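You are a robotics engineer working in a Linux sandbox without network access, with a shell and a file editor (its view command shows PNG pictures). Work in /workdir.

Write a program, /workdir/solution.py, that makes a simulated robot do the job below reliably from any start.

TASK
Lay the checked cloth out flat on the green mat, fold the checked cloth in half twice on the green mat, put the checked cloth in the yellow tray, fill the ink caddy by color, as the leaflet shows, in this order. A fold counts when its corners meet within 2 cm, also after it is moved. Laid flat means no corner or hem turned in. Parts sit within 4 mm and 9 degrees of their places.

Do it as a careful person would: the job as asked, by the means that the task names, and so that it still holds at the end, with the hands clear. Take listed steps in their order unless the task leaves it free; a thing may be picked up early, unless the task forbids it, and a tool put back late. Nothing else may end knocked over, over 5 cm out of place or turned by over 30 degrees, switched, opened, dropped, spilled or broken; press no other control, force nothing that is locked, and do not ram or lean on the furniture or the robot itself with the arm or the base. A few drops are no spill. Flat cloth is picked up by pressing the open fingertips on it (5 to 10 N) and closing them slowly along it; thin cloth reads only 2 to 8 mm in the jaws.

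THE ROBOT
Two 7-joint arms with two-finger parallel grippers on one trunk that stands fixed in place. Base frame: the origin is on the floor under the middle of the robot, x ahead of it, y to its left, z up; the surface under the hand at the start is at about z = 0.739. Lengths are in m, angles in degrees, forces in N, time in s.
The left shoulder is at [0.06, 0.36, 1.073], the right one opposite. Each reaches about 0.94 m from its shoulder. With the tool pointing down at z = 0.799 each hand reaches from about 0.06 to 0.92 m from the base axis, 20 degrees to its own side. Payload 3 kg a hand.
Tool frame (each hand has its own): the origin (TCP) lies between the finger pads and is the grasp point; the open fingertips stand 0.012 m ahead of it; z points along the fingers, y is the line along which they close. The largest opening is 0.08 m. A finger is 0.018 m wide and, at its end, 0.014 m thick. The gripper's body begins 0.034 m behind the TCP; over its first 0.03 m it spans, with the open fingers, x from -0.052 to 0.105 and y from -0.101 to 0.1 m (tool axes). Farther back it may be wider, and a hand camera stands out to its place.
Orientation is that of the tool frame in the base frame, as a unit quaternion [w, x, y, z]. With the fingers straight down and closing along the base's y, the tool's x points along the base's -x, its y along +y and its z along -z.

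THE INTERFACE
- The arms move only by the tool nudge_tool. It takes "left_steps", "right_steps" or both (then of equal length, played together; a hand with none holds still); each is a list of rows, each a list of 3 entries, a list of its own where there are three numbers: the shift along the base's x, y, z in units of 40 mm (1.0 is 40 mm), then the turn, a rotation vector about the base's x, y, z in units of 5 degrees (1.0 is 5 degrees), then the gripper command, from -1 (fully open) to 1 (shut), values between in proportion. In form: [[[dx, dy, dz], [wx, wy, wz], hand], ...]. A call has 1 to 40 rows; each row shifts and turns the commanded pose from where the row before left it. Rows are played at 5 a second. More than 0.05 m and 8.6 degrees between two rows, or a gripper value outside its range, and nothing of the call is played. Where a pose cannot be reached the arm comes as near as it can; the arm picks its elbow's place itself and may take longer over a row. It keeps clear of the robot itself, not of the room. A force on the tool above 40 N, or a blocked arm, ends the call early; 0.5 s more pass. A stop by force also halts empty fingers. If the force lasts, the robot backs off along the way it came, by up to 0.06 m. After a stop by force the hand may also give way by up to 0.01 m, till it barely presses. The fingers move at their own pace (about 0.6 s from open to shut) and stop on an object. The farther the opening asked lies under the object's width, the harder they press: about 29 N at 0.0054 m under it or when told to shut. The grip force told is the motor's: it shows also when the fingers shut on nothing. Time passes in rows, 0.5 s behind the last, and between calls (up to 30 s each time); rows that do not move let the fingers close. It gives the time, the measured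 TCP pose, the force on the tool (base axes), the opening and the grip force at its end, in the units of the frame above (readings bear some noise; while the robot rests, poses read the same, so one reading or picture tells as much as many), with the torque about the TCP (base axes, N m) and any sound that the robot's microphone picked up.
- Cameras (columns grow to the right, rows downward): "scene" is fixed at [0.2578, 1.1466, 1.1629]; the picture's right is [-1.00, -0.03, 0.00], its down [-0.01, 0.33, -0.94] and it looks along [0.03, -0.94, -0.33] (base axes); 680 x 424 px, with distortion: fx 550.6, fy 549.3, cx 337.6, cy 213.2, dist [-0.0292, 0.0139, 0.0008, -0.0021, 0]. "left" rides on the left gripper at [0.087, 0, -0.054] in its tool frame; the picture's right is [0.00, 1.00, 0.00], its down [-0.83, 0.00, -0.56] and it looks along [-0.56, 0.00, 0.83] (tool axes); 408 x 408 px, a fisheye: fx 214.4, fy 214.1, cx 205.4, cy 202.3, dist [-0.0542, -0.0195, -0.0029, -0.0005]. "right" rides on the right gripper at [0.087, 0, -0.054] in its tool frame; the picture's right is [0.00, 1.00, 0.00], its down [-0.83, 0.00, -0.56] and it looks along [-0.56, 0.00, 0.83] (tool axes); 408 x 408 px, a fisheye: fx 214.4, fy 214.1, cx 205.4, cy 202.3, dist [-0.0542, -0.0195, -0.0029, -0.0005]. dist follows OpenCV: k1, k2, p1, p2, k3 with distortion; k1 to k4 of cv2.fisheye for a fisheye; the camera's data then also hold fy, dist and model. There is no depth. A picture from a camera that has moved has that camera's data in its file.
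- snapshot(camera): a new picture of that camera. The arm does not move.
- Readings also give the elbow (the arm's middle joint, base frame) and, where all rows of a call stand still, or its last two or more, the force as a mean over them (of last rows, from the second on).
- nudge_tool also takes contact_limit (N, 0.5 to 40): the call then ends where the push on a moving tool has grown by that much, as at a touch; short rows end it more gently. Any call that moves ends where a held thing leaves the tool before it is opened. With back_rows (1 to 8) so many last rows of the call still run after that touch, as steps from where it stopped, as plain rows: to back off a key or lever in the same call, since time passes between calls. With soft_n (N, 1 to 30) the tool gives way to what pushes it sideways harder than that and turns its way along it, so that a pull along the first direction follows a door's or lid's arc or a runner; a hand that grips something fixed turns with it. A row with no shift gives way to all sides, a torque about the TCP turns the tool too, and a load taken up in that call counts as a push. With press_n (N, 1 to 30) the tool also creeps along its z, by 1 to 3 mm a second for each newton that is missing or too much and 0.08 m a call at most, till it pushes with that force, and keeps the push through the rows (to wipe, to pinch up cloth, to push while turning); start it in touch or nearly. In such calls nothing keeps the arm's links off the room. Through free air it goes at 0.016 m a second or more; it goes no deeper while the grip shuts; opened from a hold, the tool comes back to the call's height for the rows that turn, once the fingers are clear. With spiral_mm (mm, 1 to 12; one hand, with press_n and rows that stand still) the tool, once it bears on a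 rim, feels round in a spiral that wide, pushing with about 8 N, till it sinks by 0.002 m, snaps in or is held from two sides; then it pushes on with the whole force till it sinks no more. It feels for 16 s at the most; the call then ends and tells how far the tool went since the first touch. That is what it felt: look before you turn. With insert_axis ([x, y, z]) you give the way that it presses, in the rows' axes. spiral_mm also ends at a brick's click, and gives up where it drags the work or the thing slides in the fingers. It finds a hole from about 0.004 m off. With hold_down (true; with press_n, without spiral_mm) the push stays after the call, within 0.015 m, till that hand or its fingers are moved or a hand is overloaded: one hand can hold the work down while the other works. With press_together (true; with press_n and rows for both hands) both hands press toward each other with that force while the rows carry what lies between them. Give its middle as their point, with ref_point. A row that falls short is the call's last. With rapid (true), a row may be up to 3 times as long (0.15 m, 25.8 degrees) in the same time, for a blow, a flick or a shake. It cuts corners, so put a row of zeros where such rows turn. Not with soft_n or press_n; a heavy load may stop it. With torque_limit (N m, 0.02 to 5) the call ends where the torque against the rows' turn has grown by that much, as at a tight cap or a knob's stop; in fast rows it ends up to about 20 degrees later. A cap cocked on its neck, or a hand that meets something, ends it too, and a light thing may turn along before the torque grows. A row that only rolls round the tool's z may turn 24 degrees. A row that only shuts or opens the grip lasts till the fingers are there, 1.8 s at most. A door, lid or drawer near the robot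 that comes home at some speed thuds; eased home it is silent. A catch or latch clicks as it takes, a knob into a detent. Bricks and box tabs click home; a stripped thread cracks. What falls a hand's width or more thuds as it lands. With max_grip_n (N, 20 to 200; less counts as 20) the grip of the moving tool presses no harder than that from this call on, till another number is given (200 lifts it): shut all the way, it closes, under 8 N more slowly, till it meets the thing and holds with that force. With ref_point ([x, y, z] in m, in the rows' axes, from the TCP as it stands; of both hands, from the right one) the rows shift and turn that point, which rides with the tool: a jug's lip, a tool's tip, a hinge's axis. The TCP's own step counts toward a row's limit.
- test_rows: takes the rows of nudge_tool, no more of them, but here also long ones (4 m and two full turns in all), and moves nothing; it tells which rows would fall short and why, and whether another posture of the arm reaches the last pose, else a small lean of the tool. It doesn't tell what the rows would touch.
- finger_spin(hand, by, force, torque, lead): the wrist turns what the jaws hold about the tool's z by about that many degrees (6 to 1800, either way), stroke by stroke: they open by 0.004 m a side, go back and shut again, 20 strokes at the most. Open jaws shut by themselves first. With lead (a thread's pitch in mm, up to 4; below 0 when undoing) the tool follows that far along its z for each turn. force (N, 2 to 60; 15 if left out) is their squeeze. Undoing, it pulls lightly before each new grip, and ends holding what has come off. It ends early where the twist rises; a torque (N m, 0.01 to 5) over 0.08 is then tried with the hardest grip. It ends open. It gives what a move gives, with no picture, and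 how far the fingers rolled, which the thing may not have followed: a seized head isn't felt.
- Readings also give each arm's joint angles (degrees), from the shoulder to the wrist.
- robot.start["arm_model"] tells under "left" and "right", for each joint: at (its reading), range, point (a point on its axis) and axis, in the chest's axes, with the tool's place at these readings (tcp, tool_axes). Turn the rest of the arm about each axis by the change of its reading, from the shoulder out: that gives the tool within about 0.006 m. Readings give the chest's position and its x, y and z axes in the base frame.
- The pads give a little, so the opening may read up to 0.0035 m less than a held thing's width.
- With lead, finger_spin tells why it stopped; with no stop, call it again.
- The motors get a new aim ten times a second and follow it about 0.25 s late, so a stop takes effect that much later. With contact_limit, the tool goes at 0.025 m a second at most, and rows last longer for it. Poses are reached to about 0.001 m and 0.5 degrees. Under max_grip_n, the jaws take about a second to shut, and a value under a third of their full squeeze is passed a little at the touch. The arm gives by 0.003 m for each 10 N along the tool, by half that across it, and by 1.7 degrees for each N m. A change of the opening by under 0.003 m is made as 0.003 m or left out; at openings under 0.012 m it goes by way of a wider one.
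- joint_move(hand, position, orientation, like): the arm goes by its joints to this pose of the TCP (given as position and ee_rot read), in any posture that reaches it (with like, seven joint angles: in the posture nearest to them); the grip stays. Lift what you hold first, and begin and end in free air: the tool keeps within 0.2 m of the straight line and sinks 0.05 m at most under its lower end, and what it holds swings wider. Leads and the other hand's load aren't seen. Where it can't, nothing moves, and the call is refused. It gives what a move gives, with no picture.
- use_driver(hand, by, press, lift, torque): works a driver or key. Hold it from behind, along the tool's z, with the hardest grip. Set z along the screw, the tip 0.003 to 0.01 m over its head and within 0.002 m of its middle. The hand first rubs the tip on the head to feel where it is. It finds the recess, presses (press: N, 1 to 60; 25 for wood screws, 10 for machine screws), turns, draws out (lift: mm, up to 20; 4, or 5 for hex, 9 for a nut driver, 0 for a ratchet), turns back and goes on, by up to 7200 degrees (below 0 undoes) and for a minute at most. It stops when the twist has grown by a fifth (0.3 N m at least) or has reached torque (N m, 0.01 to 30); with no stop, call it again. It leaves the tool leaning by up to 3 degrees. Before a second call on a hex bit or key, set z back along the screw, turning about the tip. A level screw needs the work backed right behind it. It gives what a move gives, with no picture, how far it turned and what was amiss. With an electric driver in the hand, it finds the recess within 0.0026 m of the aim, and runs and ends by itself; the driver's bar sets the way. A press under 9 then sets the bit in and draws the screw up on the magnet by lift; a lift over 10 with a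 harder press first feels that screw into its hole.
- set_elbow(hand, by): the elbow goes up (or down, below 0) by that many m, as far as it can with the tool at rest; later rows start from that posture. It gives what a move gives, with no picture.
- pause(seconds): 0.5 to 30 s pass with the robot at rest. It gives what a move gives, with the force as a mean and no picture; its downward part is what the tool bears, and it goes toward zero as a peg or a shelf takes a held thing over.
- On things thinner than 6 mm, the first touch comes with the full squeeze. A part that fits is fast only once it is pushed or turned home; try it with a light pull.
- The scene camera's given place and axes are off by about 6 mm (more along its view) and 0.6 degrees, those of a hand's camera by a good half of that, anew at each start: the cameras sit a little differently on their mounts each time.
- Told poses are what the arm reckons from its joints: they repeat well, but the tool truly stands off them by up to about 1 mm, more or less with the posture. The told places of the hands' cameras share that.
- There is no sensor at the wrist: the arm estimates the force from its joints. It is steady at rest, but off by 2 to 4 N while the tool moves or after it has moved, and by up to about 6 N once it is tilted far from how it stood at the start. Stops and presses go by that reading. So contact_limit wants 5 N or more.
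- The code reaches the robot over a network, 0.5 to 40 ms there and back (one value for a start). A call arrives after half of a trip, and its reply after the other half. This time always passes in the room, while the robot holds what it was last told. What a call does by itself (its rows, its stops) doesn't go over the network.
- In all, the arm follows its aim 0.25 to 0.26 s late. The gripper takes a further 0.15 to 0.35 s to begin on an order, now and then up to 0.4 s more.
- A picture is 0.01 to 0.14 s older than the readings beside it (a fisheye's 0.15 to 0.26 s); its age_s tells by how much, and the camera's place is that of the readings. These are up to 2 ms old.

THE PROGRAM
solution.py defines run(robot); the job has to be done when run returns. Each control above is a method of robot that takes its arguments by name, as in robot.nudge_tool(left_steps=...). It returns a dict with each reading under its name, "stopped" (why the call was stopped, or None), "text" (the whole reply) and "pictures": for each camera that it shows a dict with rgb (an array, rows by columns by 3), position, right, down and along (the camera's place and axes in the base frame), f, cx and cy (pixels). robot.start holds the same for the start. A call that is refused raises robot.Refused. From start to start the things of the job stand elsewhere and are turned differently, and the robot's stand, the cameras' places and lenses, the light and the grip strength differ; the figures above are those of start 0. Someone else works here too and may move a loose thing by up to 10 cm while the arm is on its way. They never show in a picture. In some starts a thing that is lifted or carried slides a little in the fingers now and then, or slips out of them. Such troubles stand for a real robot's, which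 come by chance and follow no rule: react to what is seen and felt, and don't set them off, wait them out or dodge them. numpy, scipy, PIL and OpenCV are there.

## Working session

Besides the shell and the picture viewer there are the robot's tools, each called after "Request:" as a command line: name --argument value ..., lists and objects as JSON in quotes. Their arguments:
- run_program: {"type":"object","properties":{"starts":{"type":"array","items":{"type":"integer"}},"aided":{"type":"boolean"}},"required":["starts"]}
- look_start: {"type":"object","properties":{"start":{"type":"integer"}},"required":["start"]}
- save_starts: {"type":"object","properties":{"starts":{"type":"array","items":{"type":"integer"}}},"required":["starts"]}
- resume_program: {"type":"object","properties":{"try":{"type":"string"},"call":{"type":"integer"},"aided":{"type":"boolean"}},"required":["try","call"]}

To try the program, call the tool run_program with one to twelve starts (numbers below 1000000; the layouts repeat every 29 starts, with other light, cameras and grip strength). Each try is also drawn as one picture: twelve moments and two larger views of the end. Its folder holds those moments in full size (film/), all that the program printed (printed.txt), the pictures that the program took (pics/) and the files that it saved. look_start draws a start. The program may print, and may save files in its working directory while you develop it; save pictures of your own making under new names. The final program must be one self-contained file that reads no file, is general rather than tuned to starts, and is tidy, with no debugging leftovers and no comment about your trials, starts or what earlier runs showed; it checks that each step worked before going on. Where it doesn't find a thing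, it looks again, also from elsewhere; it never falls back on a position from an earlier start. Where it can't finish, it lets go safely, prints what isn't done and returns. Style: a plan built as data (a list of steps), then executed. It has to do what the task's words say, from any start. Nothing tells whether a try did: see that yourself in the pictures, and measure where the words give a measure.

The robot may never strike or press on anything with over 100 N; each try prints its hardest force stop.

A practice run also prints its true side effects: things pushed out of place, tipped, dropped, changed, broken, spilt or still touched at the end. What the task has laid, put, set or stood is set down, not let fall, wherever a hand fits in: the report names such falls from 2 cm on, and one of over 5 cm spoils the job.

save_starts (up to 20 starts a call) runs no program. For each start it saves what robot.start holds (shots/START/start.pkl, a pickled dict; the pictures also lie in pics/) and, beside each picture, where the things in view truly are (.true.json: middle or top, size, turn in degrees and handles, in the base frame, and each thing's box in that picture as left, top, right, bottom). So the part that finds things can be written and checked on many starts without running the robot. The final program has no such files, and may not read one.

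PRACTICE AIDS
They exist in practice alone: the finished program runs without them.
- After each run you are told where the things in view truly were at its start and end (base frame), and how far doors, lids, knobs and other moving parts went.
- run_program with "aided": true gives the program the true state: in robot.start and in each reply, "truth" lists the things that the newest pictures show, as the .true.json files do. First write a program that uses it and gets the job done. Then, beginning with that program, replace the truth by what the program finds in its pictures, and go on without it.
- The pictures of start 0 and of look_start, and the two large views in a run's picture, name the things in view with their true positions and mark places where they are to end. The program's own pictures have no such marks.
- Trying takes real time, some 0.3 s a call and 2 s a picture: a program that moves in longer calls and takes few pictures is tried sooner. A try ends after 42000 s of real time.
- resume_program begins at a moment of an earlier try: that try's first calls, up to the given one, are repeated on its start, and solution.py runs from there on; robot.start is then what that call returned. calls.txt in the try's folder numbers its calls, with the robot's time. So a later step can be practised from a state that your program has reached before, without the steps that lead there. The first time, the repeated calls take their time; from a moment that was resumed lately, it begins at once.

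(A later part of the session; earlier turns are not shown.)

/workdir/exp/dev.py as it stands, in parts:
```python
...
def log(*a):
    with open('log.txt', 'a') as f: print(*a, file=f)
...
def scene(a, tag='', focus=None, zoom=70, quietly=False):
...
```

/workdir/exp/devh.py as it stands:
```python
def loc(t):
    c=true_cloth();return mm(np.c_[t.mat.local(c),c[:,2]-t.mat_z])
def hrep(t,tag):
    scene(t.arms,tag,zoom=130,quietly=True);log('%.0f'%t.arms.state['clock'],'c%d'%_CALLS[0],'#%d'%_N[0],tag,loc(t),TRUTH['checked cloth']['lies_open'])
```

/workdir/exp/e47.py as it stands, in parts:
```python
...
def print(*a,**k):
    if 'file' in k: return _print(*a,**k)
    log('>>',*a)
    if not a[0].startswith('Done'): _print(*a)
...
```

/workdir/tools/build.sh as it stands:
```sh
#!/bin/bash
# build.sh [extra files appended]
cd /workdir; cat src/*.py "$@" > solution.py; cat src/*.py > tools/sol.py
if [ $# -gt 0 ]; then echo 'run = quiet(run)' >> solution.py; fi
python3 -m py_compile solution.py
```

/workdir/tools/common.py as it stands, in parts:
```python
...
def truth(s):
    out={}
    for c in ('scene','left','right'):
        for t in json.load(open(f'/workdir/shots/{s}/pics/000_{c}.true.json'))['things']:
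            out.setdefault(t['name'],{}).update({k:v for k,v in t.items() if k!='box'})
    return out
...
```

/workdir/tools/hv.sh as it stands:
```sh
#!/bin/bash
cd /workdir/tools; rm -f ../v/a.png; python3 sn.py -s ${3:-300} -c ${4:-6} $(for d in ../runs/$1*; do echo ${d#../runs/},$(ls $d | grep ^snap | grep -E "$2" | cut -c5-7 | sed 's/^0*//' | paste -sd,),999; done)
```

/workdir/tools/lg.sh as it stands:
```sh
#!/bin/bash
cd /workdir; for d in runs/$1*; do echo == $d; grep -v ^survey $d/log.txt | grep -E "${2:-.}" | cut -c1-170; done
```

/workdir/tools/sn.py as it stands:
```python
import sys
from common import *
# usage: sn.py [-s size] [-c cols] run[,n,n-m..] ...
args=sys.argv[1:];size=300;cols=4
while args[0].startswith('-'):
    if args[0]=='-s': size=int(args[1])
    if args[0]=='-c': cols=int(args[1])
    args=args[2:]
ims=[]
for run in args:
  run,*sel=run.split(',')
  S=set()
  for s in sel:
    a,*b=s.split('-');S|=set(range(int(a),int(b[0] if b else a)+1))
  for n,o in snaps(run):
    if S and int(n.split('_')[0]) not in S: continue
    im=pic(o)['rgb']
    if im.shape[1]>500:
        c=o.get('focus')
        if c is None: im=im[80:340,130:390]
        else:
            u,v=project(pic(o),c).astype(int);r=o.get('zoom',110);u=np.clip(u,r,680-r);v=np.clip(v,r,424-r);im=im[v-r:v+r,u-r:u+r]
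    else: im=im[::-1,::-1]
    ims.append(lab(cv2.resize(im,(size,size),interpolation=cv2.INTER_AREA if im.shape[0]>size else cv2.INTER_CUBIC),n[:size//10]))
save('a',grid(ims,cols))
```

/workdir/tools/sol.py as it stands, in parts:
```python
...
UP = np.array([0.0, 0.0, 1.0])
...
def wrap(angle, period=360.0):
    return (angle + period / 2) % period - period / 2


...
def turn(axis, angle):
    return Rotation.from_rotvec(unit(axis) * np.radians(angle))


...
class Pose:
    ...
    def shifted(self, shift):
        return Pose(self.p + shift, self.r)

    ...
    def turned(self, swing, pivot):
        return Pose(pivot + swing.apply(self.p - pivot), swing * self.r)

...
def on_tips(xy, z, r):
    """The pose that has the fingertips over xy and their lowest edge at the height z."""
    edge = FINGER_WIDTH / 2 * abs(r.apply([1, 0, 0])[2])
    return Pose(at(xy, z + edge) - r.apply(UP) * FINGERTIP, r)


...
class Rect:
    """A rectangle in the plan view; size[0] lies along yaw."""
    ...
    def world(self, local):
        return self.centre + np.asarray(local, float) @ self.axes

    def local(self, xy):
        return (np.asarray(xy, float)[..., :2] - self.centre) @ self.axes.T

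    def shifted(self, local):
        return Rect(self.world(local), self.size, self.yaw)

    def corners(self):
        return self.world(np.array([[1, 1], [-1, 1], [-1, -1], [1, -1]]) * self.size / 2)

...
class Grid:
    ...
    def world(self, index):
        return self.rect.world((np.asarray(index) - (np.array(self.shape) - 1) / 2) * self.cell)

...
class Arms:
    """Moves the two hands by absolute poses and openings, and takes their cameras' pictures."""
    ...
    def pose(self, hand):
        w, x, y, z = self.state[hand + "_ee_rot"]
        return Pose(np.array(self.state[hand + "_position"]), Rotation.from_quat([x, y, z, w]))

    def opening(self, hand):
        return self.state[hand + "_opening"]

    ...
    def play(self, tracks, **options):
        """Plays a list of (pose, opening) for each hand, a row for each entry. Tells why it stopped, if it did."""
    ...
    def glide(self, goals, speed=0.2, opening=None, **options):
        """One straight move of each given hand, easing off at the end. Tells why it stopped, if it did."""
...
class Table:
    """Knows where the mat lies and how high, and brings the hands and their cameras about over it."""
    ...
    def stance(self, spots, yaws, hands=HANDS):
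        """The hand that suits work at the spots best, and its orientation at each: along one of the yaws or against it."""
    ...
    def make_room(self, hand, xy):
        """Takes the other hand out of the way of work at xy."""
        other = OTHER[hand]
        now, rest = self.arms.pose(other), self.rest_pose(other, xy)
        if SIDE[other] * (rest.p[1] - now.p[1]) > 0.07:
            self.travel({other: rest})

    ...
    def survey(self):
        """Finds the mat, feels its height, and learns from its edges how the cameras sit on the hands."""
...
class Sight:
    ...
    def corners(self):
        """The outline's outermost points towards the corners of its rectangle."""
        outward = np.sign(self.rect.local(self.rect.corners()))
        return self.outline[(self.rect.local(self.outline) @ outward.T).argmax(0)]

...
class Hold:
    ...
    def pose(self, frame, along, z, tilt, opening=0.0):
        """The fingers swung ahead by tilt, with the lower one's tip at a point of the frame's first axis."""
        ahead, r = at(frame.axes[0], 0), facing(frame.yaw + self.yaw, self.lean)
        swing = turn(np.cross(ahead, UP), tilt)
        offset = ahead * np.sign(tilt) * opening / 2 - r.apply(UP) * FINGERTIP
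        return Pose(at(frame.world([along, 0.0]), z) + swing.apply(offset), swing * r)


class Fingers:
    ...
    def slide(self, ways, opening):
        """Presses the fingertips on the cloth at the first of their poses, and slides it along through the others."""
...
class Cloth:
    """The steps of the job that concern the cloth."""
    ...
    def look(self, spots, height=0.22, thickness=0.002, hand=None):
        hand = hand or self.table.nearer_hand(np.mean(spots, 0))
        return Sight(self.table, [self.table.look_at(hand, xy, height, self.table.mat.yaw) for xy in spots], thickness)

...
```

View /workdir/v/a.png

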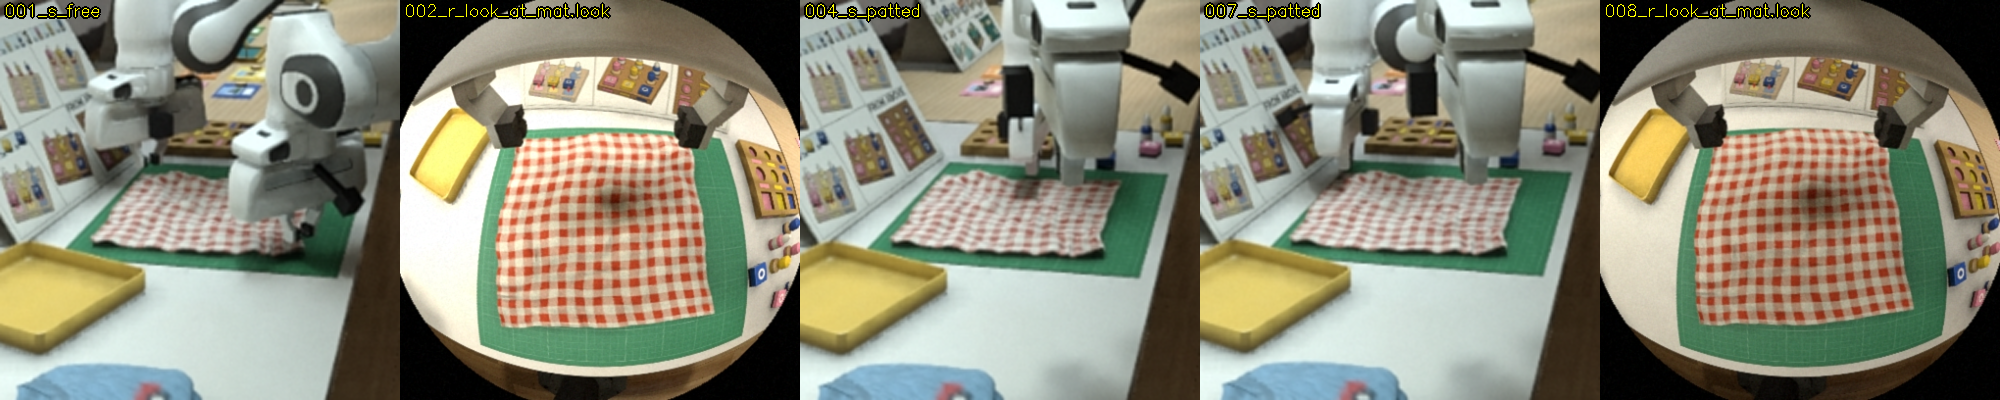

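```bash
cd /workdir; ls -d runs/*_start6 runs/*_start27 runs/*_start35 runs/*_start56 | paste -sd' '; for r in 068_start6 069_start6 070_start6 071_start6 072_start6 073_start6 069_start27; do [ -d runs/$r ] && { tools/lg.sh $r | head -12 | cut -c1-130; ls runs/$r | grep snap | cut -c5-22 | tail -n +9 | paste -sd' '; }; done
```

```text
runs/037_start27 runs/038_start27 runs/068_start6 runs/069_start27 runs/069_start6 runs/070_start27 runs/070_start6 runs/071_start6 runs/072_start27 runs/073_start6 runs/074_start6
== runs/068_start6
   sight [11] at [-75,380] size [221,302] yaw -1.1 area 0.74 gaps [1,2,12,11]
   !! 56.0 draw_onto_mat._w.slide stopped in row 7 (right hand): the force on the tool passed its limit at 58 N (the readings are 
56 c37 #12 slide 11.9 sides [263, 301, 253, 291] top 30 0.85
009_r__sv.survey.p 010_r__sv.survey.p 011_l_lay_flat.loo 012_s_slide.pkl
== runs/069_start6
   sight [11] at [-75,381] size [221,303] yaw -1.2 area 0.74 gaps [1,4,12,12]
59 c36 #12 pinch 2.2 sides [273, 303, 233, 293] top 32 0.83
67 c43 #13 unpleat sides [263, 302, 277, 289] top 37 0.86
   sight [14] at [-79,307] size [214,301] yaw 0.7 area 0.71 gaps [5,10,3,5]
91 c57 #15 slide 11.9 sides [273, 299, 297, 298] top 16 0.97
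   sight [16, 17] at [-59,30] size [258,317] yaw 5.5 area 0.88 gaps [8,31,1,2]
111 c71 #18 slide 11.6 sides [279, 304, 296, 293] top 17 0.95
   sight [19, 20] at [-15,18] size [296,317] yaw 7.9 area 1.03 gaps [2,14,0,1]
009_r__sv.survey.p 010_r__sv.survey.p 011_l_lay_flat.loo 012_s_pinch.pkl 013_s_unpleat.pkl 014_l_lay_flat.loo 015_s_slide.pkl 016_r_look_at_mat. 017_r_look_at_mat. 018_s_slide.pkl 019_r_look_at_mat. 020_r_look_at_mat.
== runs/070_start6
   sight [11] at [-74,382] size [223,303] yaw -1.1 area 0.75 gaps [1,0,11,12]
53 c33 #12 hold_laundry sides [268, 301, 254, 283] top 30 0.84
72 c42 #13 pinch 2.3 sides [270, 303, 233, 291] top 31 0.84
73 c44 #14 draw 2.3 sides [272, 302, 230, 293] top 32 0.84
76 c46 #15 draw 2.3 sides [260, 298, 240, 297] top 34 0.83
82 c51 #16 unpleat sides [262, 302, 235, 217] top 44 0.71
   sight [17] at [-80,379] size [211,261] yaw -0.8 area 0.58 gaps [5,1,2,32]
009_r__sv.survey.p 010_r__sv.survey.p 011_l_look.pkl 012_s_hold_laundry 013_s_pinch.pkl 014_s_draw.pkl 015_s_draw.pkl 016_s_unpleat.pkl 017_l_look.pkl
== runs/071_start6

== runs/073_start6
   !! 103.8 run.go.glide right hand out of reach, approached as far as the arm can: row 9 (row 9: the arm is stretched; short by 0

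== runs/069_start27
   sight [11] at [-77,379] size [217,305] yaw -0.5 area 0.71 gaps [3,1,10,25]
60 c36 #12 pinch 2.3 sides [275, 302, 236, 299] top 36 0.83
67 c43 #13 unpleat sides [260, 301, 272, 288] top 44 0.84
   sight [14] at [-81,317] size [210,306] yaw 0.4 area 0.71 gaps [1,13,1,8]
89 c56 #15 slide 11.9 sides [287, 301, 301, 296] top 23 1.0
   sight [16, 17] at [-60,25] size [264,304] yaw 10.4 area 0.88 gaps [7,32,2,3]
109 c70 #18 slide 11.9 11.9 sides [293, 302, 299, 297] top 13 1.0
   sight [19, 20] at [6,36] size [299,329] yaw 0.6 area 1.09 gaps [3,22,1,3]
009_l__sv.survey.p 010_l__sv.survey.p 011_l_lay_flat.loo 012_s_pinch.pkl 013_s_unpleat.pkl 014_l_lay_flat.loo 015_s_slide.pkl 016_l_look_at_mat. 017_l_look_at_mat. 018_s_slide.pkl 019_l_look_at_mat. 020_l_look_at_mat.ls: cannot access 'runs/*_start35': No such file or directory
ls: cannot access 'runs/*_start56': No such file or directory
grep: runs/071_start6/log.txt: No such file or directory
```

```bash
cd /workdir; ls runs/07[2-4]_start*/ | grep snap | cut -c5-22 | paste -sd' '; cd tools;  python3 sn.py -s 400 -c 4 069_start6,11,13,14,19 069_start27,11,13,14,19 074_start6,1-4
```

```text
001_s_x.pkl 002_l_.pkl 001_s_x.pkl 001_s_.pkl 002_l_.pkl 003_l_.pkl 004_l_.pkl 005_l_.pkl
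```

View /workdir/v/a.png

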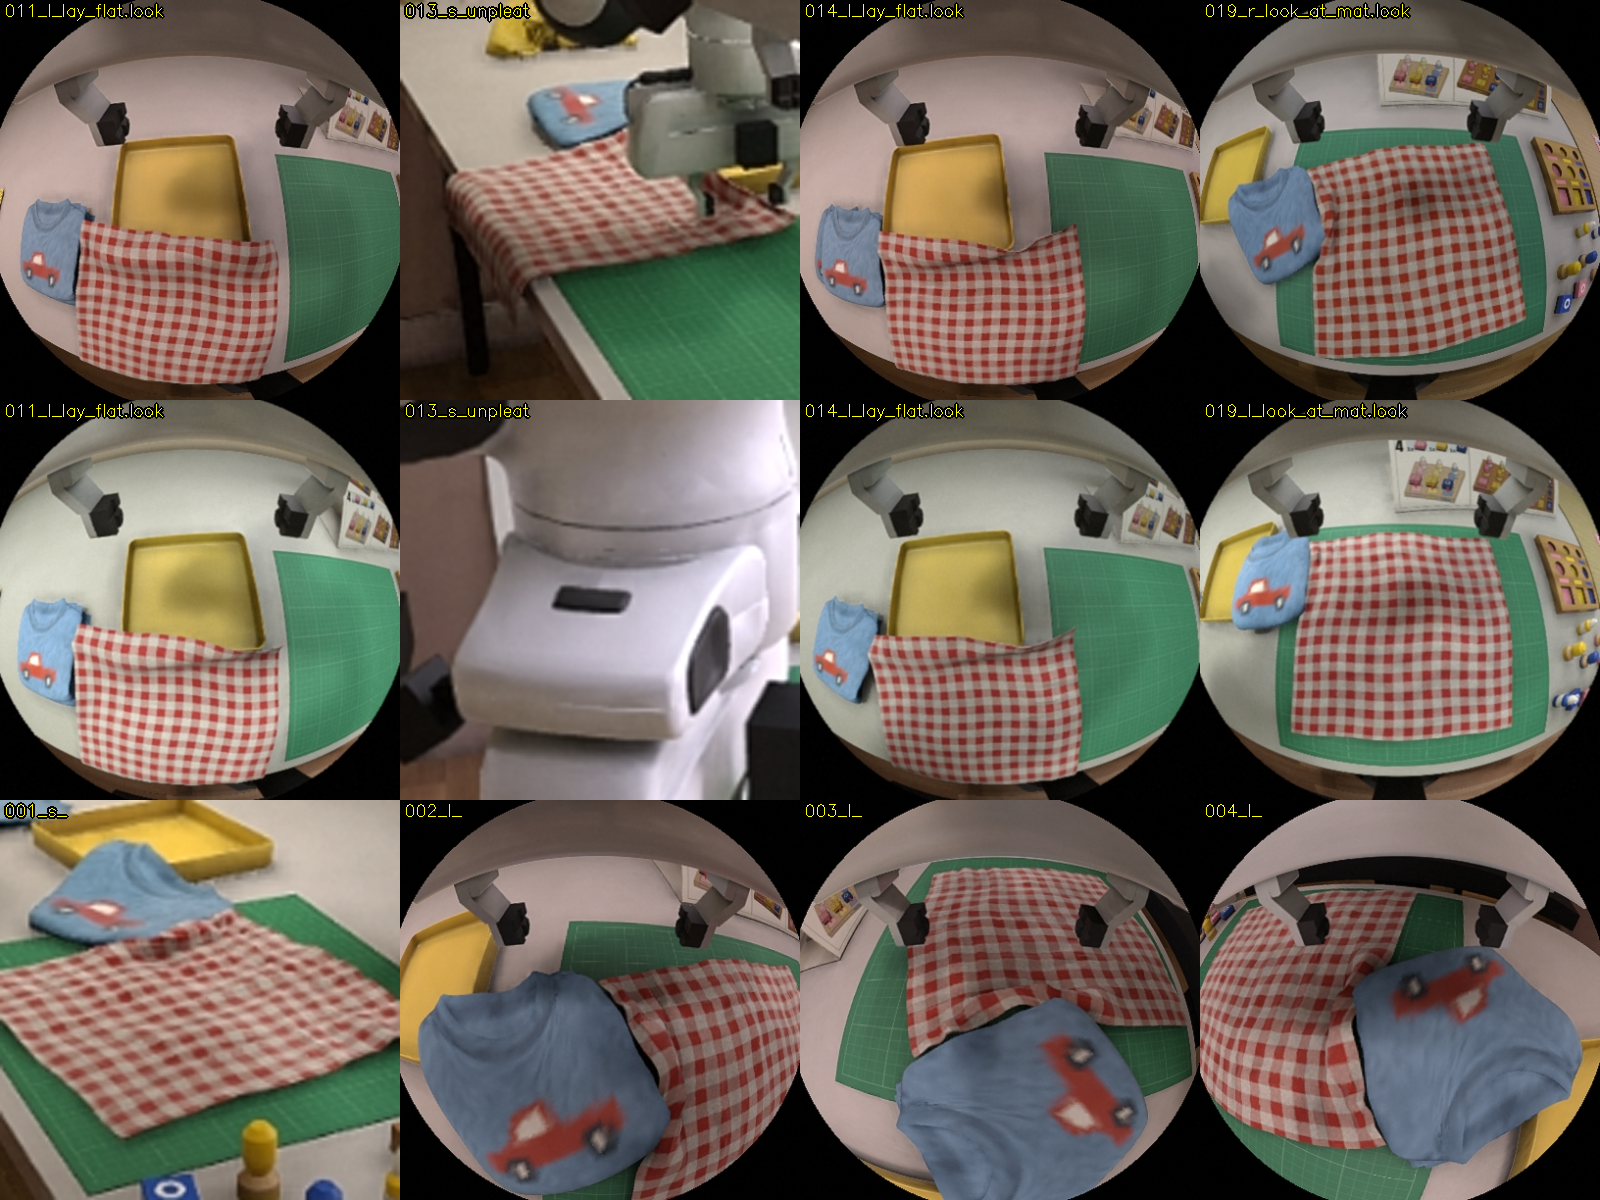

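```bash
cd /workdir; for r in runs/07[0-4]_*; do echo == $r; cat $r/printed.txt | cut -c1-200 | head -8; done; ls -lt exp | sed -n 1,40p | awk '{print $8,$9}' | paste -sd' '; grep -l -i "laundry\|shirt" exp/*.py src_bak*/*.py; grep -E "draw" runs/070_start*/moves.txt | cut -c1-230; tools/lg.sh 070_start27
```

```text
== runs/070_start27
== runs/070_start6
== runs/071_start6
[np.float64(0.025499999999999967), [-0.8, -0.5, 28.0], (1.2, 27.4), (2.7, 27.5), (5.4, 27.9), (9.6, 28.6), (12.7, 29.0), (14.8, 29.1), (18.6, 29.2), (22.5, 30.1), (28.0, 29.0), (33.2, 28.9)] None 0.00
== runs/072_start27
[np.float64(0.02529999999999999), [-2.3, -1.1, 25.6], (2.5, 25.6), (5.4, 25.4), (8.0, 26.3), (11.9, 26.8), (14.7, 27.5), (15.7, 27.2), (17.6, 27.3), (21.2, 28.5), (25.5, 29.2), (28.0, 29.6), (32.2, 30
== runs/073_start6
pull ([0, 17, 0], False)
up ([1, 16, -7], False) ([1, 7, -8], False)
near ([1, 18, 1], False) ([12, 18, 1], False) ([13, 10, 0], False)
far ([-1, 15, -2], False) ([-6, 11, -2], False) ([-8, 7, -1], False) ([2, 2, -1], False)
jerk None [1, 23, -1]
jerk None [3, 23, -1]
jerk None [2, 25, -2]
== runs/074_start6
  13:14 e57.py 13:05 devs.py 13:02 e56.py 12:57 e55.py 12:39 cal_117.pkl 12:39 cal_121.pkl 12:39 cal_116.pkl 12:39 cal_125.pkl 12:39 cal_130.pkl 12:39 cal_127.pkl 12:39 cal_124.pkl 12:39 cal_128.pkl 12:39 cal_119.pkl 12:39 cal_123.pkl 12:39 cal_118.pkl 12:39 cal_126.pkl 12:38 e52.py 12:38 e54.py 12:33 e53.py 12:33 e47.py 12:33 dev.py 12:25 cal_3.pkl 12:25 cal_12.pkl 12:24 cal_0.pkl 12:24 cal_8.pkl 12:24 cal_7.pkl 12:24 cal_1.pkl 12:24 cal_21.pkl 12:24 cal_10.pkl 12:14 cal_13.pkl 11:55 cal_17.pkl 11:55 cal_2.pkl 11:55 cal_24.pkl 11:35 e51.py 11:28 cal_4.pkl 11:28 cal_20.pkl 11:28 cal_15.pkl 11:27 e50.py 11:22 devh.py
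exp/e35.py
src_bak_0904/50_sight.py
src_bak_0904/60_cloth.py
src_bak_1050/50_sight.py
src_bak_1200/50_sight.py
src_bak_1240/50_sight.py
runs/070_start27/moves.txt:68.5 103 _w.draw.move.glide {} ('right', 2, array([0.4333, 0.2356, 0.774 ]), array([0.4336, 0.2353, 0.7739]), '0.4', 0.0023, 43.1, [0.9, 0.9, -0.2], [36.3, 55.0, 26.6, 85.7, -30.3, 47.0, -18.7]) []
runs/070_start27/moves.txt:71.2 115 _w.draw.move.glide {} ('right', 11, array([0.437 , 0.1753, 0.774 ]), array([0.4367, 0.1765, 0.7748]), '0.5', 0.0023, 43.3, [0.9, 6.8, -0.4], [30.2, 47.7, 26.5, 100.0, -31.3, 39.3, -19.2]) []
runs/070_start6/moves.txt:72.8 114 _w.draw.move.glide {} ('right', 2, array([0.4844, 0.1847, 0.777 ]), array([0.4841, 0.1845, 0.7769]), '0.2', 0.0023, 38.3, [-0.7, -1.7, -1.6], [20.5, 57.5, 38.5, 89.1, -43.7, 49.2, -12.5]) []
runs/070_start6/moves.txt:76.0 130 _w.draw.move.glide {} ('right', 13, array([0.4832, 0.1074, 0.777 ]), array([0.4824, 0.111 , 0.7784]), '0.4', 0.0023, 37.7, [0.9, 9.0, 0.0], [11.8, 49.5, 38.5, 104.5, -44.6, 42.1, -13.1]) []
== runs/070_start27
   sight [11] at [-78,379] size [216,303] yaw -0.4 area 0.71 gaps [3,2,10,24]
52 c32 #12 hold_laundry sides [270, 300, 253, 296] top 36 0.85
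68 c40 #13 pinch 2.3 sides [271, 301, 238, 297] top 32 0.83
68 c42 #14 draw 2.3 sides [272, 302, 239, 298] top 32 0.85
71 c44 #15 draw 2.3 sides [258, 300, 236, 302] top 34 0.81
77 c49 #16 unpleat sides [256, 301, 221, 250] top 55 0.75
   sight [17] at [-94,378] size [184,289] yaw -1.5 area 0.59 gaps [5,4,5,20]
```

```bash
cd /workdir; grep -l jerk exp/*.py; cat $(grep -l jerk exp/*.py) | cut -c1-220; grep -n "resum\|^1 " runs/07[23]_*/calls.txt | head -5; for r in 072_start27 073_start6; do wc -l runs/$r/calls.txt; head -1 runs/$r/moves.txt | cut -c1-60; done; awk '$2>69 && $2<73' runs/072_start27/calls.txt | head -4;  awk '$2>75 && $2<78' runs/073_start6/calls.txt | head -4
```

```text
runs/072_start27/calls.txt:1:1 0.0 s snapshot
runs/073_start6/calls.txt:1:1 0.0 s snapshot
56 runs/072_start27/calls.txt
71.4 88 _run_code.<module>._w.run {'press_n': 25} ('left', 1
59 runs/073_start6/calls.txt
75.8 11 _run_code.<module>._w.run {'press_n': 20} ('left', 1
43 71.4 s nudge_tool
44 72.3 s nudge_tool
45 75.8 s nudge_tool
```

```bash
cd /workdir; cut -c1-250 runs/073_start6/moves.txt | sed -E 's/array//g; s/\[[-0-9., ]{38,}\]//' | sed -n '1,3p;11,16p'; cat > exp/e58.py <<'E'
def run(robot):
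    a=Arms(robot);a.asked_opening={'left':a.opening('left'),'right':0.0}
    rng=np.random.default_rng(1)
    a.play({'left':[(a.pose('left'),a.opening('left'))]*10},press_n=25)
    L0,R0=a.pose('left'),a.pose('right');out=[]
    F=lambda:np.round(a.state['right_contact_force']).astype(int).tolist()
    for k in range(14):
        a.glide({'right':a.pose('right').shifted([0,-np.clip((22-F()[1])/1200,0,0.015),0])},0.02)
        R=a.pose('right');f0=F()[1]
        ax=[UP,[1,0,0],[0,1,0]][k%3];amp=[20,6,6][k%3]
        s=np.sin(np.linspace(0,4*np.pi,40));d=np.array([0.03*(k%2),0,0.04*(1-k%2)])
        st=a.play({'left':[(L0.turned(turn(ax,amp*v),L0.tip),a.asked_opening['left']) for v in s],'right':[(R.shifted(d*[v,0,abs(v)]),0.0) for v in s]})
        out.append((f0,F()[1],int(1000*(a.pose('right').p[1]-R0.p[1])),bool(st)))
        if a.pose('right').p[1]-R0.p[1]<-0.07: break
    log(out);scene(a,'x',zoom=130)
E
tools/build.sh exp/dev.py exp/e58.py
```

```text
75.8 11 _run_code.<module>._w.run {'press_n': 20} ('left', 12, ([0.5199, 0.4719, 0.7774]), ([0.5219, 0.4725, 0.7707]), '0.4', 0.0399, 0.0, [0.3, -0.8, 20.3], ) []
78.0 18 _w.run.go.glide {} ('right', 8, ([0.4839, 0.1145, 0.7771]), ([0.4829, 0.1213, 0.7798]), '0.9', 0.0024, 37.9, [0.3, 17.3, 0.3], ) []
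80.5 27 _w.run.go.glide {} ('right', 10, ([0.4839, 0.1345, 0.8771]), ([0.4832, 0.1331, 0.8734]), '0.6', 0.0023, 38.3, [1.3, 16.3, -6.7], ) []
108.1 139 _w.run.go.glide {} ('right', 19, ([0.4839, 0.1545, 0.7971]), ([0.4882, 0.1508, 0.7974]), '0.7', 0.0023, 38.0, [1.6, 1.8, -0.7], ) []
112.9 167 _run_code.<module>._w.run {'rapid': True} ('right', 16, ([0.4839, 0.0945, 0.7971]), ([0.483 , 0.1015, 0.7985]), '1.2', 0.0023, 38.2, [1.3, 23.2, -1.4], ) []
117.9 196 _run_code.<module>._w.run {'rapid': True} ('right', 16, ([0.4839, 0.0895, 0.7971]), ([0.4829, 0.0897, 0.7973]), '0.0', 0.0023, 38.1, [3.0, 22.9, -0.7], ) []
123.0 221 _run_code.<module>._w.run {'rapid': True} ('right', 16, ([0.4839, 0.0845, 0.7971]), ([0.4849, 0.0855, 0.7977]), '0.1', 0.0023, 37.9, [2.3, 25.3, -1.9], ) []
```

Request:
resume_program --try "070_start27" --call 42 --aided true

```text
start 27: the program ran to its end; ended at 139 s after 16 calls; force stops 0; side effects: baby pile is still touched; ink cloth is still touched; picture: runs/110_start27/film.png
truly, at the start (base frame, m): checked cloth middle [0.368, 0.375, 0.742], its own corners [[0.249, 0.534, 0.694], [0.27, 0.235, 0.673], [0.504, 0.224, 0.759], [0.505, 0.52, 0.773]], 84% lying open; green mat top [0.503, 0.004, 0.744], turned -86.0 degrees; yellow tray top [0.578, 0.362, 0.746], turned -82.0 degrees; pink ink cube middle [0.365, -0.332, 0.753], turned -92.0 degrees; pink dauber middle [0.48, -0.395, 0.768], turned 132.0 degrees; pink ink refill middle [0.43, -0.412, 0.772], turned -156.0 degrees; yellow ink cube middle [0.369, -0.382, 0.753], turned -85.0 degrees; yellow dauber middle [0.466, -0.258, 0.768], turned 137.0 degrees; yellow ink refill middle [0.507, -0.309, 0.772], turned 1.0 degrees; blue ink cube middle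 [0.377, -0.279, 0.753], turned 12.0 degrees; blue dauber middle [0.444, -0.32, 0.768], turned -63.0 degrees; blue ink refill middle [0.386, -0.23, 0.772], turned 88.0 degrees; yellow tray middle [0.578, 0.362, 0.756], turned -82.0 degrees; oak ink caddy middle [0.622, -0.314, 0.753], turned -86.0 degrees; ink caddy leaflet middle [0.85, -0.132, 0.875], turned -78.0 degrees; folded blue baby t-shirt middle [0.46, 0.597, 0.771]
truly, at the end (base frame, m): checked cloth middle [0.371, 0.3, 0.747], its own corners [[0.246, 0.451, 0.699], [0.263, 0.15, 0.689], [0.479, 0.168, 0.761], [0.49, 0.473, 0.754]], 79% lying open; green mat top [0.503, 0.004, 0.744], turned -86.0 degrees; yellow tray top [0.596, 0.359, 0.746], turned -87.0 degrees; pink ink cube middle [0.365, -0.332, 0.753], turned -92.0 degrees; pink dauber middle [0.48, -0.395, 0.768], turned 132.0 degrees; pink ink refill middle [0.43, -0.412, 0.772], turned -156.0 degrees; yellow ink cube middle [0.369, -0.382, 0.753], turned -85.0 degrees; yellow dauber middle [0.466, -0.258, 0.768], turned 137.0 degrees; yellow ink refill middle [0.507, -0.309, 0.772], turned 1.0 degrees; blue ink cube middle [0.377, -0.279, 0.753], turned 12.0 degrees; blue dauber middle [0.444, -0.32, 0.768], turned -63.0 degrees; blue ink refill middle [0.386, -0.23, 0.772], turned 88.0 degrees; folded blue baby t-shirt middle [0.474, 0.581, 0.765]; folded blue baby t-shirt middle [0.464, 0.586, 0.749]; yellow tray middle [0.596, 0.359, 0.756], turned -87.0 degrees
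```

```bash
cd /workdir; cat runs/110*/log.txt | cut -c1-400; tools/hv.sh 110 "_s_" 600 1
```

```text
[(4, 1, -14, False), (8, 5, -28, False), (11, 8, -41, False), (15, 10, -51, False), (15, 13, -60, False), (18, 11, -69, False), (15, 12, -77, False)]
  #1 x [[245, 451, 699], [263, 150, 689], [479, 168, 761], [490, 473, 754]] top 0.778 open 0.79
```

View /workdir/v/a.png

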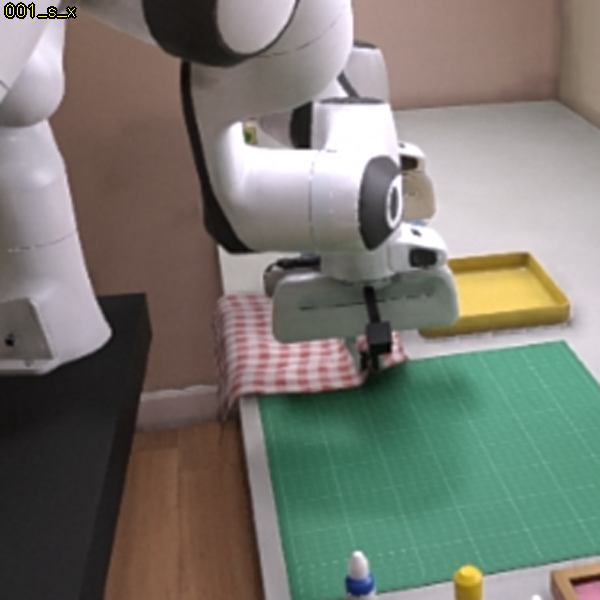

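```bash
cd /workdir/tools; python3 - <<'E'
from common import *
import sol
for s in range(29):
    try: T=truth(s)
    except Exception as e: print(s,'?');continue
    m=T['green mat'];mat=sol.Rect(np.array(m['top'][:2]),sol.MAT_SIZE,sol.wrap(m['yaw'],90));c=np.array(T['checked cloth']['own_corners'])
    L=np.c_[mat.local(c),c[:,2]-m['top'][2]]*1000
    if L[2,1]>180 or s in(4,15,20): print(s,mat.centre.round(2),L.round().astype(int).tolist())
E
ls -d ../runs/*_start13 | paste -sd' '; ./lg.sh 101_start13 | head -9; python3 sn.py -s 400 -c 4 101_start13,12-15
```

```text
1 [0.49 0.15] [[-213, 490, -66], [-212, 188, -61], [37, 188, 1], [31, 490, -1]]
3 [ 0.69 -0.09] [[-225, 519, -57], [-217, 220, -76], [18, 197, 2], [34, 499, -1]]
4 [ 0.61 -0.04] [[-125, 457, -1], [-164, 261, 1], [-38, 360, -1], [-119, 386, 8]]
6 [ 0.51 -0.07] [[-213, 552, -44], [-217, 251, -66], [28, 233, -1], [47, 517, 27]]
8 [0.49 0.04] [[-218, 503, -65], [-215, 201, -79], [14, 183, 1], [26, 485, -1]]
10 [0.5  0.15] [[-213, 521, -62], [-217, 221, -86], [7, 189, 1], [31, 491, -1]]
11 [0.56 0.06] [[-220, 473, -74], [-219, 172, -48], [46, 193, 1], [18, 494, -1]]
13 [0.6  0.01] [[-216, 484, -79], [-217, 183, -47], [47, 210, -1], [13, 507, 9]]
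15 [ 0.69 -0.1 ] [[-131, 441, 1], [-153, 241, 0], [-24, 310, -2], [-84, 369, -2]]
17 [0.55 0.17] [[-204, 507, -70], [-218, 212, -75], [22, 195, 2], [35, 492, -1]]
18 [ 0.49 -0.02] [[-223, 517, -55], [-219, 216, -73], [22, 193, 1], [37, 496, -1]]
19 [0.48 0.06] [[-216, 496, -64], [-219, 193, -56], [40, 197, 2], [30, 499, -1]]
20 [ 0.47 -0.46] [[-87, 374, 2], [-95, 329, -1], [-62, 276, 0], [-36, 363, -1]]
22 [ 0.64 -0.01] [[-216, 539, -64], [-215, 238, -64], [32, 233, -1], [27, 515, 38]]
23 [0.66 0.  ] [[-223, 521, -53], [-216, 220, -76], [19, 202, 3], [36, 494, -1]]
24 [0.58 0.16] [[-216, 541, -58], [-215, 241, -61], [37, 234, -1], [35, 515, 38]]
25 [0.54 0.12] [[-212, 505, -63], [-214, 203, -60], [38, 209, 1], [32, 499, 9]]
26 [0.55 0.12] [[-219, 514, -66], [-218, 212, -70], [24, 204, 1], [27, 506, -1]]
27 [0.5 0. ] [[-216, 546, -50], [-216, 247, -71], [16, 219, 15], [38, 515, 29]]
../runs/023_start13 ../runs/075_start13 ../runs/093_start13 ../runs/100_start13 ../runs/101_start13
== runs/101_start13
V B
>> Done: find the mat and the table's edge
   sight [12] at [-77,344] size [218,297] yaw 3.6 area 0.71 gaps [9,10,0,9]
63 c38 #13 pinch 1.9 sides [257, 302, 263, 273] top 21 0.86
71 c45 #14 unpleat sides [295, 301, 284, 248] top 18 0.96
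   sight [15] at [-58,275] size [262,290] yaw 8.4 area 0.83 gaps [2,23,8,22]
94 c59 #16 slide sides [303, 303, 289, 248] top 19 0.95
   sight [17, 18] at [-19,25] size [289,294] yaw -4.4 area 0.93 gaps [6,5,4,20]
```

View /workdir/v/a.png

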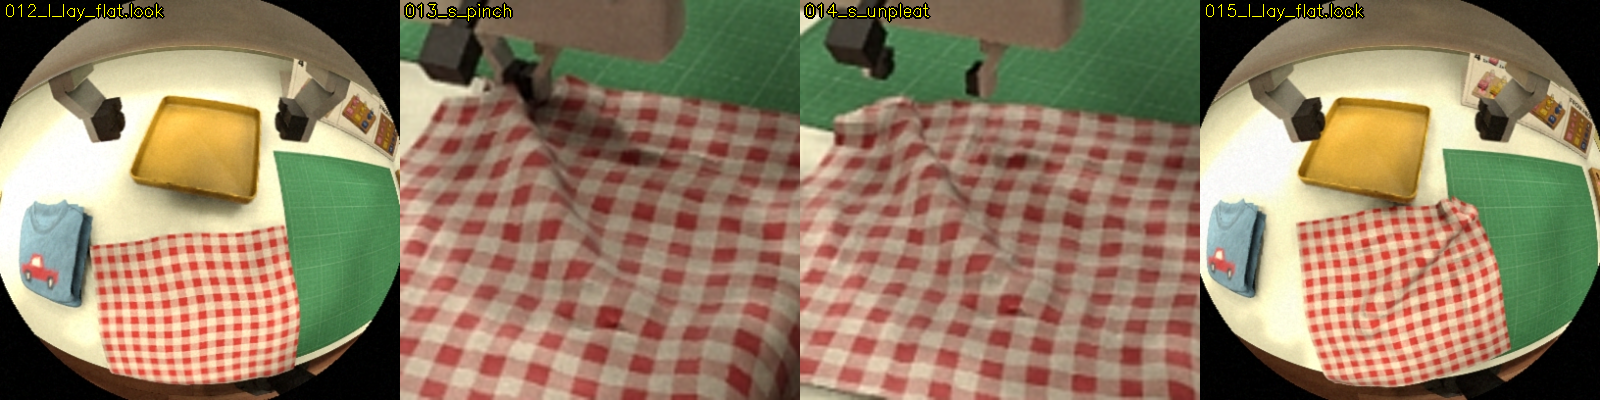

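```bash
cd /workdir; grep -c unpleat runs/104*/log.txt | paste -sd' ' | sed 's/runs.104_start//g;s/.log.txt//g'; cat > exp/e58.py <<'E'
def push(self,sight):
        table, mat = self.table, self.table.mat
        hem=mat.local(sight.corners()[3])[1]
        start=mat.world([-0.09,max(hem+0.06,0.25)]);goal=mat.world([-0.09,0.222])
        hand,rs=table.stance([start,goal],[mat.yaw+90])
        table.make_room(hand,start)
        self.fingers.slide({hand:[on_tips(xy,table.z,r) for xy,r in zip((start,goal),rs)]},0.07)
def run(robot):
    a=Arms(robot);t=Table(a);t.survey();c=Cloth(t);mat=t.mat
    s=c.look([mat.world([-0.02,0.34])],0.3);hrep(t,'start')
    push(c,s);hrep(t,'pushed')
    s=c.look([mat.world([-0.06,0.25])],0.2)
E
tools/build.sh exp/dev.py exp/devh.py exp/e58.py
```

```text
116:0 117:0 118:0 119:1 121:0 123:0 124:0 125:0 126:0 127:0 128:0 130:0
```

Request:
run_program --starts '[13,22,25]' --aided true

```text
start 13: the program ran to its end; ended at 63 s after 43 calls; force stops 0; side effects: none; picture: runs/111_start13/film.png
truly, at the start (base frame, m): checked cloth middle [0.529, 0.363, 0.742], its own corners [[0.438, 0.513, 0.67], [0.405, 0.214, 0.702], [0.671, 0.213, 0.748], [0.668, 0.512, 0.758]], 88% lying open; green mat top [0.602, 0.009, 0.749], turned -96.0 degrees; yellow tray top [0.83, 0.32, 0.751], turned -108.0 degrees; pink ink cube middle [0.415, -0.305, 0.758], turned -96.0 degrees; pink dauber middle [0.543, -0.331, 0.773], turned 84.0 degrees; pink ink refill middle [0.441, -0.215, 0.777], turned 162.0 degrees; yellow ink cube middle [0.399, -0.374, 0.758], turned -85.0 degrees; yellow dauber middle [0.48, -0.275, 0.773], turned -88.0 degrees; yellow ink refill middle [0.526, -0.389, 0.777], turned -98.0 degrees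; blue ink cube middle [0.549, -0.235, 0.758], turned -131.0 degrees; blue dauber middle [0.466, -0.35, 0.773], turned 99.0 degrees; blue ink refill middle [0.542, -0.285, 0.777], turned -94.0 degrees; oak ink caddy middle [0.664, -0.325, 0.758], turned -96.0 degrees; ink caddy leaflet middle [0.946, -0.108, 0.88], turned -110.0 degrees; yellow tray middle [0.83, 0.32, 0.761], turned -108.0 degrees; folded blue baby t-shirt middle [0.663, 0.6, 0.776]
truly, at the end (base frame, m): checked cloth middle [0.522, 0.316, 0.742], its own corners [[0.433, 0.466, 0.667], [0.397, 0.168, 0.701], [0.663, 0.166, 0.75], [0.662, 0.468, 0.749]], 87% lying open; green mat top [0.602, 0.009, 0.749], turned -96.0 degrees; yellow tray top [0.83, 0.32, 0.751], turned -108.0 degrees; pink ink cube middle [0.415, -0.305, 0.758], turned -96.0 degrees; pink dauber middle [0.543, -0.331, 0.773], turned 84.0 degrees; pink ink refill middle [0.441, -0.215, 0.777], turned 162.0 degrees; yellow ink cube middle [0.399, -0.374, 0.758], turned -85.0 degrees; yellow dauber middle [0.48, -0.275, 0.773], turned -88.0 degrees; yellow ink refill middle [0.526, -0.389, 0.777], turned -98.0 degrees; blue ink cube middle [0.549, -0.235, 0.758], turned -131.0 degrees; blue dauber middle [0.466, -0.35, 0.773], turned 99.0 degrees; blue ink refill middle [0.542, -0.285, 0.777], turned -94.0 degrees; yellow tray middle [0.83, 0.32, 0.761], turned -108.0 degrees; folded blue baby t-shirt middle [0.663, 0.6, 0.776]; folded blue baby t-shirt middle [0.657, 0.595, 0.757]; oak ink caddy middle [0.664, -0.325, 0.758], turned -96.0 degrees

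start 22: the program ran to its end; ended at 64 s after 43 calls; force stops 0; side effects: none; picture: runs/111_start22/film.png
truly, at the start (base frame, m): checked cloth middle [0.555, 0.382, 0.74], its own corners [[0.46, 0.546, 0.683], [0.44, 0.245, 0.683], [0.686, 0.223, 0.746], [0.701, 0.505, 0.785]], 84% lying open; green mat top [0.638, -0.007, 0.747], turned -94.0 degrees; yellow tray top [0.858, 0.319, 0.749], turned -96.0 degrees; pink ink cube middle [0.549, -0.447, 0.755], turned -91.0 degrees; pink dauber middle [0.523, -0.394, 0.771], turned -88.0 degrees; pink ink refill middle [0.522, -0.336, 0.775], turned 89.0 degrees; yellow ink cube middle [0.47, -0.362, 0.755], turned -87.0 degrees; yellow dauber middle [0.472, -0.306, 0.771], turned 57.0 degrees; yellow ink refill middle [0.589, -0.343, 0.775], turned 35.0 degrees; blue ink cube middle [0.468, -0.233, 0.755], turned 143.0 degrees; blue dauber middle [0.531, -0.281, 0.771], turned 110.0 degrees; blue ink refill middle [0.58, -0.226, 0.775], turned -64.0 degrees; oak ink caddy middle [0.711, -0.338, 0.756], turned -94.0 degrees; yellow tray middle [0.858, 0.319, 0.759], turned -96.0 degrees
truly, at the end (base frame, m): checked cloth middle [0.548, 0.315, 0.739], its own corners [[0.454, 0.474, 0.678], [0.437, 0.174, 0.689], [0.681, 0.198, 0.748], [0.695, 0.457, 0.746]], 79% lying open; green mat top [0.638, -0.007, 0.747], turned -94.0 degrees; yellow tray top [0.858, 0.319, 0.749], turned -96.0 degrees; pink ink cube middle [0.549, -0.447, 0.755], turned -91.0 degrees; pink dauber middle [0.523, -0.394, 0.771], turned -88.0 degrees; pink ink refill middle [0.522, -0.336, 0.775], turned 89.0 degrees; yellow ink cube middle [0.47, -0.362, 0.755], turned -87.0 degrees; yellow dauber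 middle [0.472, -0.306, 0.771], turned 57.0 degrees; yellow ink refill middle [0.589, -0.343, 0.775], turned 35.0 degrees; blue ink cube middle [0.468, -0.233, 0.755], turned 143.0 degrees; blue dauber middle [0.531, -0.281, 0.771], turned 110.0 degrees; blue ink refill middle [0.58, -0.226, 0.775], turned -64.0 degrees; yellow tray middle [0.858, 0.319, 0.759], turned -96.0 degrees; folded blue baby t-shirt middle [0.677, 0.586, 0.773]; folded blue baby t-shirt middle [0.671, 0.58, 0.754]; oak ink caddy middle [0.711, -0.338, 0.756], turned -94.0 degrees

start 25: the program ran to its end; ended at 61 s after 43 calls; force stops 0; side effects: none; picture: runs/111_start25/film.png
truly, at the start (base frame, m): checked cloth middle [0.455, 0.471, 0.741], its own corners [[0.359, 0.631, 0.682], [0.341, 0.33, 0.685], [0.593, 0.323, 0.746], [0.602, 0.613, 0.754]], 81% lying open; green mat top [0.544, 0.116, 0.745], turned -93.0 degrees; yellow tray top [0.68, 0.477, 0.747], turned -96.0 degrees; pink ink cube middle [0.466, -0.245, 0.754], turned 39.0 degrees; pink dauber middle [0.475, -0.304, 0.769], turned 162.0 degrees; pink ink refill middle [0.508, -0.152, 0.773], turned -44.0 degrees; yellow ink cube middle [0.407, -0.191, 0.754], turned -12.0 degrees; yellow dauber middle [0.457, -0.104, 0.769], turned -129.0 degrees; yellow ink refill middle [0.461, -0.165, 0.773], turned -160.0 degrees; blue ink cube middle [0.38, -0.128, 0.754], turned 27.0 degrees; blue dauber middle [0.381, -0.25, 0.769], turned 158.0 degrees; blue ink refill middle [0.578, -0.114, 0.767], turned -75.0 degrees; oak ink caddy middle [0.621, -0.214, 0.754], turned -93.0 degrees; ink caddy leaflet middle [0.833, -0.09, 0.876], turned -97.0 degrees; yellow tray middle [0.68, 0.477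, 0.757], turned -96.0 degrees
truly, at the end (base frame, m): checked cloth middle [0.448, 0.422, 0.739], its own corners [[0.351, 0.58, 0.675], [0.336, 0.278, 0.684], [0.587, 0.271, 0.75], [0.59, 0.569, 0.758]], 83% lying open; green mat top [0.544, 0.116, 0.745], turned -93.0 degrees; yellow tray top [0.68, 0.477, 0.747], turned -96.0 degrees; pink ink cube middle [0.466, -0.245, 0.754], turned 39.0 degrees; pink dauber middle [0.475, -0.304, 0.769], turned 162.0 degrees; pink ink refill middle [0.508, -0.152, 0.773], turned -44.0 degrees; yellow ink cube middle [0.407, -0.191, 0.754], turned -12.0 degrees; yellow dauber middle [0.457, -0.104, 0.769], turned -129.0 degrees; yellow ink refill middle [0.461, -0.165, 0.773], turned -160.0 degrees; blue ink cube middle [0.38, -0.128, 0.754], turned 27.0 degrees; blue dauber middle [0.381, -0.25, 0.769], turned 158.0 degrees; blue ink refill middle [0.578, -0.114, 0.767], turned -75.0 degrees; yellow tray middle [0.68, 0.477, 0.757], turned -96.0 degrees; folded blue baby t-shirt middle [0.575, 0.71, 0.772]; folded blue baby t-shirt middle [0.569, 0.704, 0.753]; oak ink caddy middle [0.621, -0.214, 0.754], turned -93.0 degrees
```

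```bash
cd /workdir; tools/lg.sh 111 "start|pushed|!!"; tools/hv.sh 111 "pushed|016_" 320 6
```

```text
== runs/111_start13
48 c32 #13 start [[-219,483,-79],[-219,182,-47],[45,210,-1],[10,507,9]] 0.88
58 c40 #15 pushed [[-221,435,-81],[-222,135,-48],[43,162,1],[9,462,0]] 0.87
== runs/111_start22
48 c32 #13 start [[-218,538,-63],[-216,237,-63],[31,233,0],[26,515,39]] 0.84
59 c40 #15 pushed [[-217,466,-68],[-213,165,-57],[28,207,2],[23,467,0]] 0.79
== runs/111_start25
44 c31 #13 start [[-220,500,-63],[-217,199,-60],[34,209,1],[24,499,9]] 0.81
56 c40 #15 pushed [[-227,449,-70],[-220,147,-61],[32,157,5],[15,454,13]] 0.84
```

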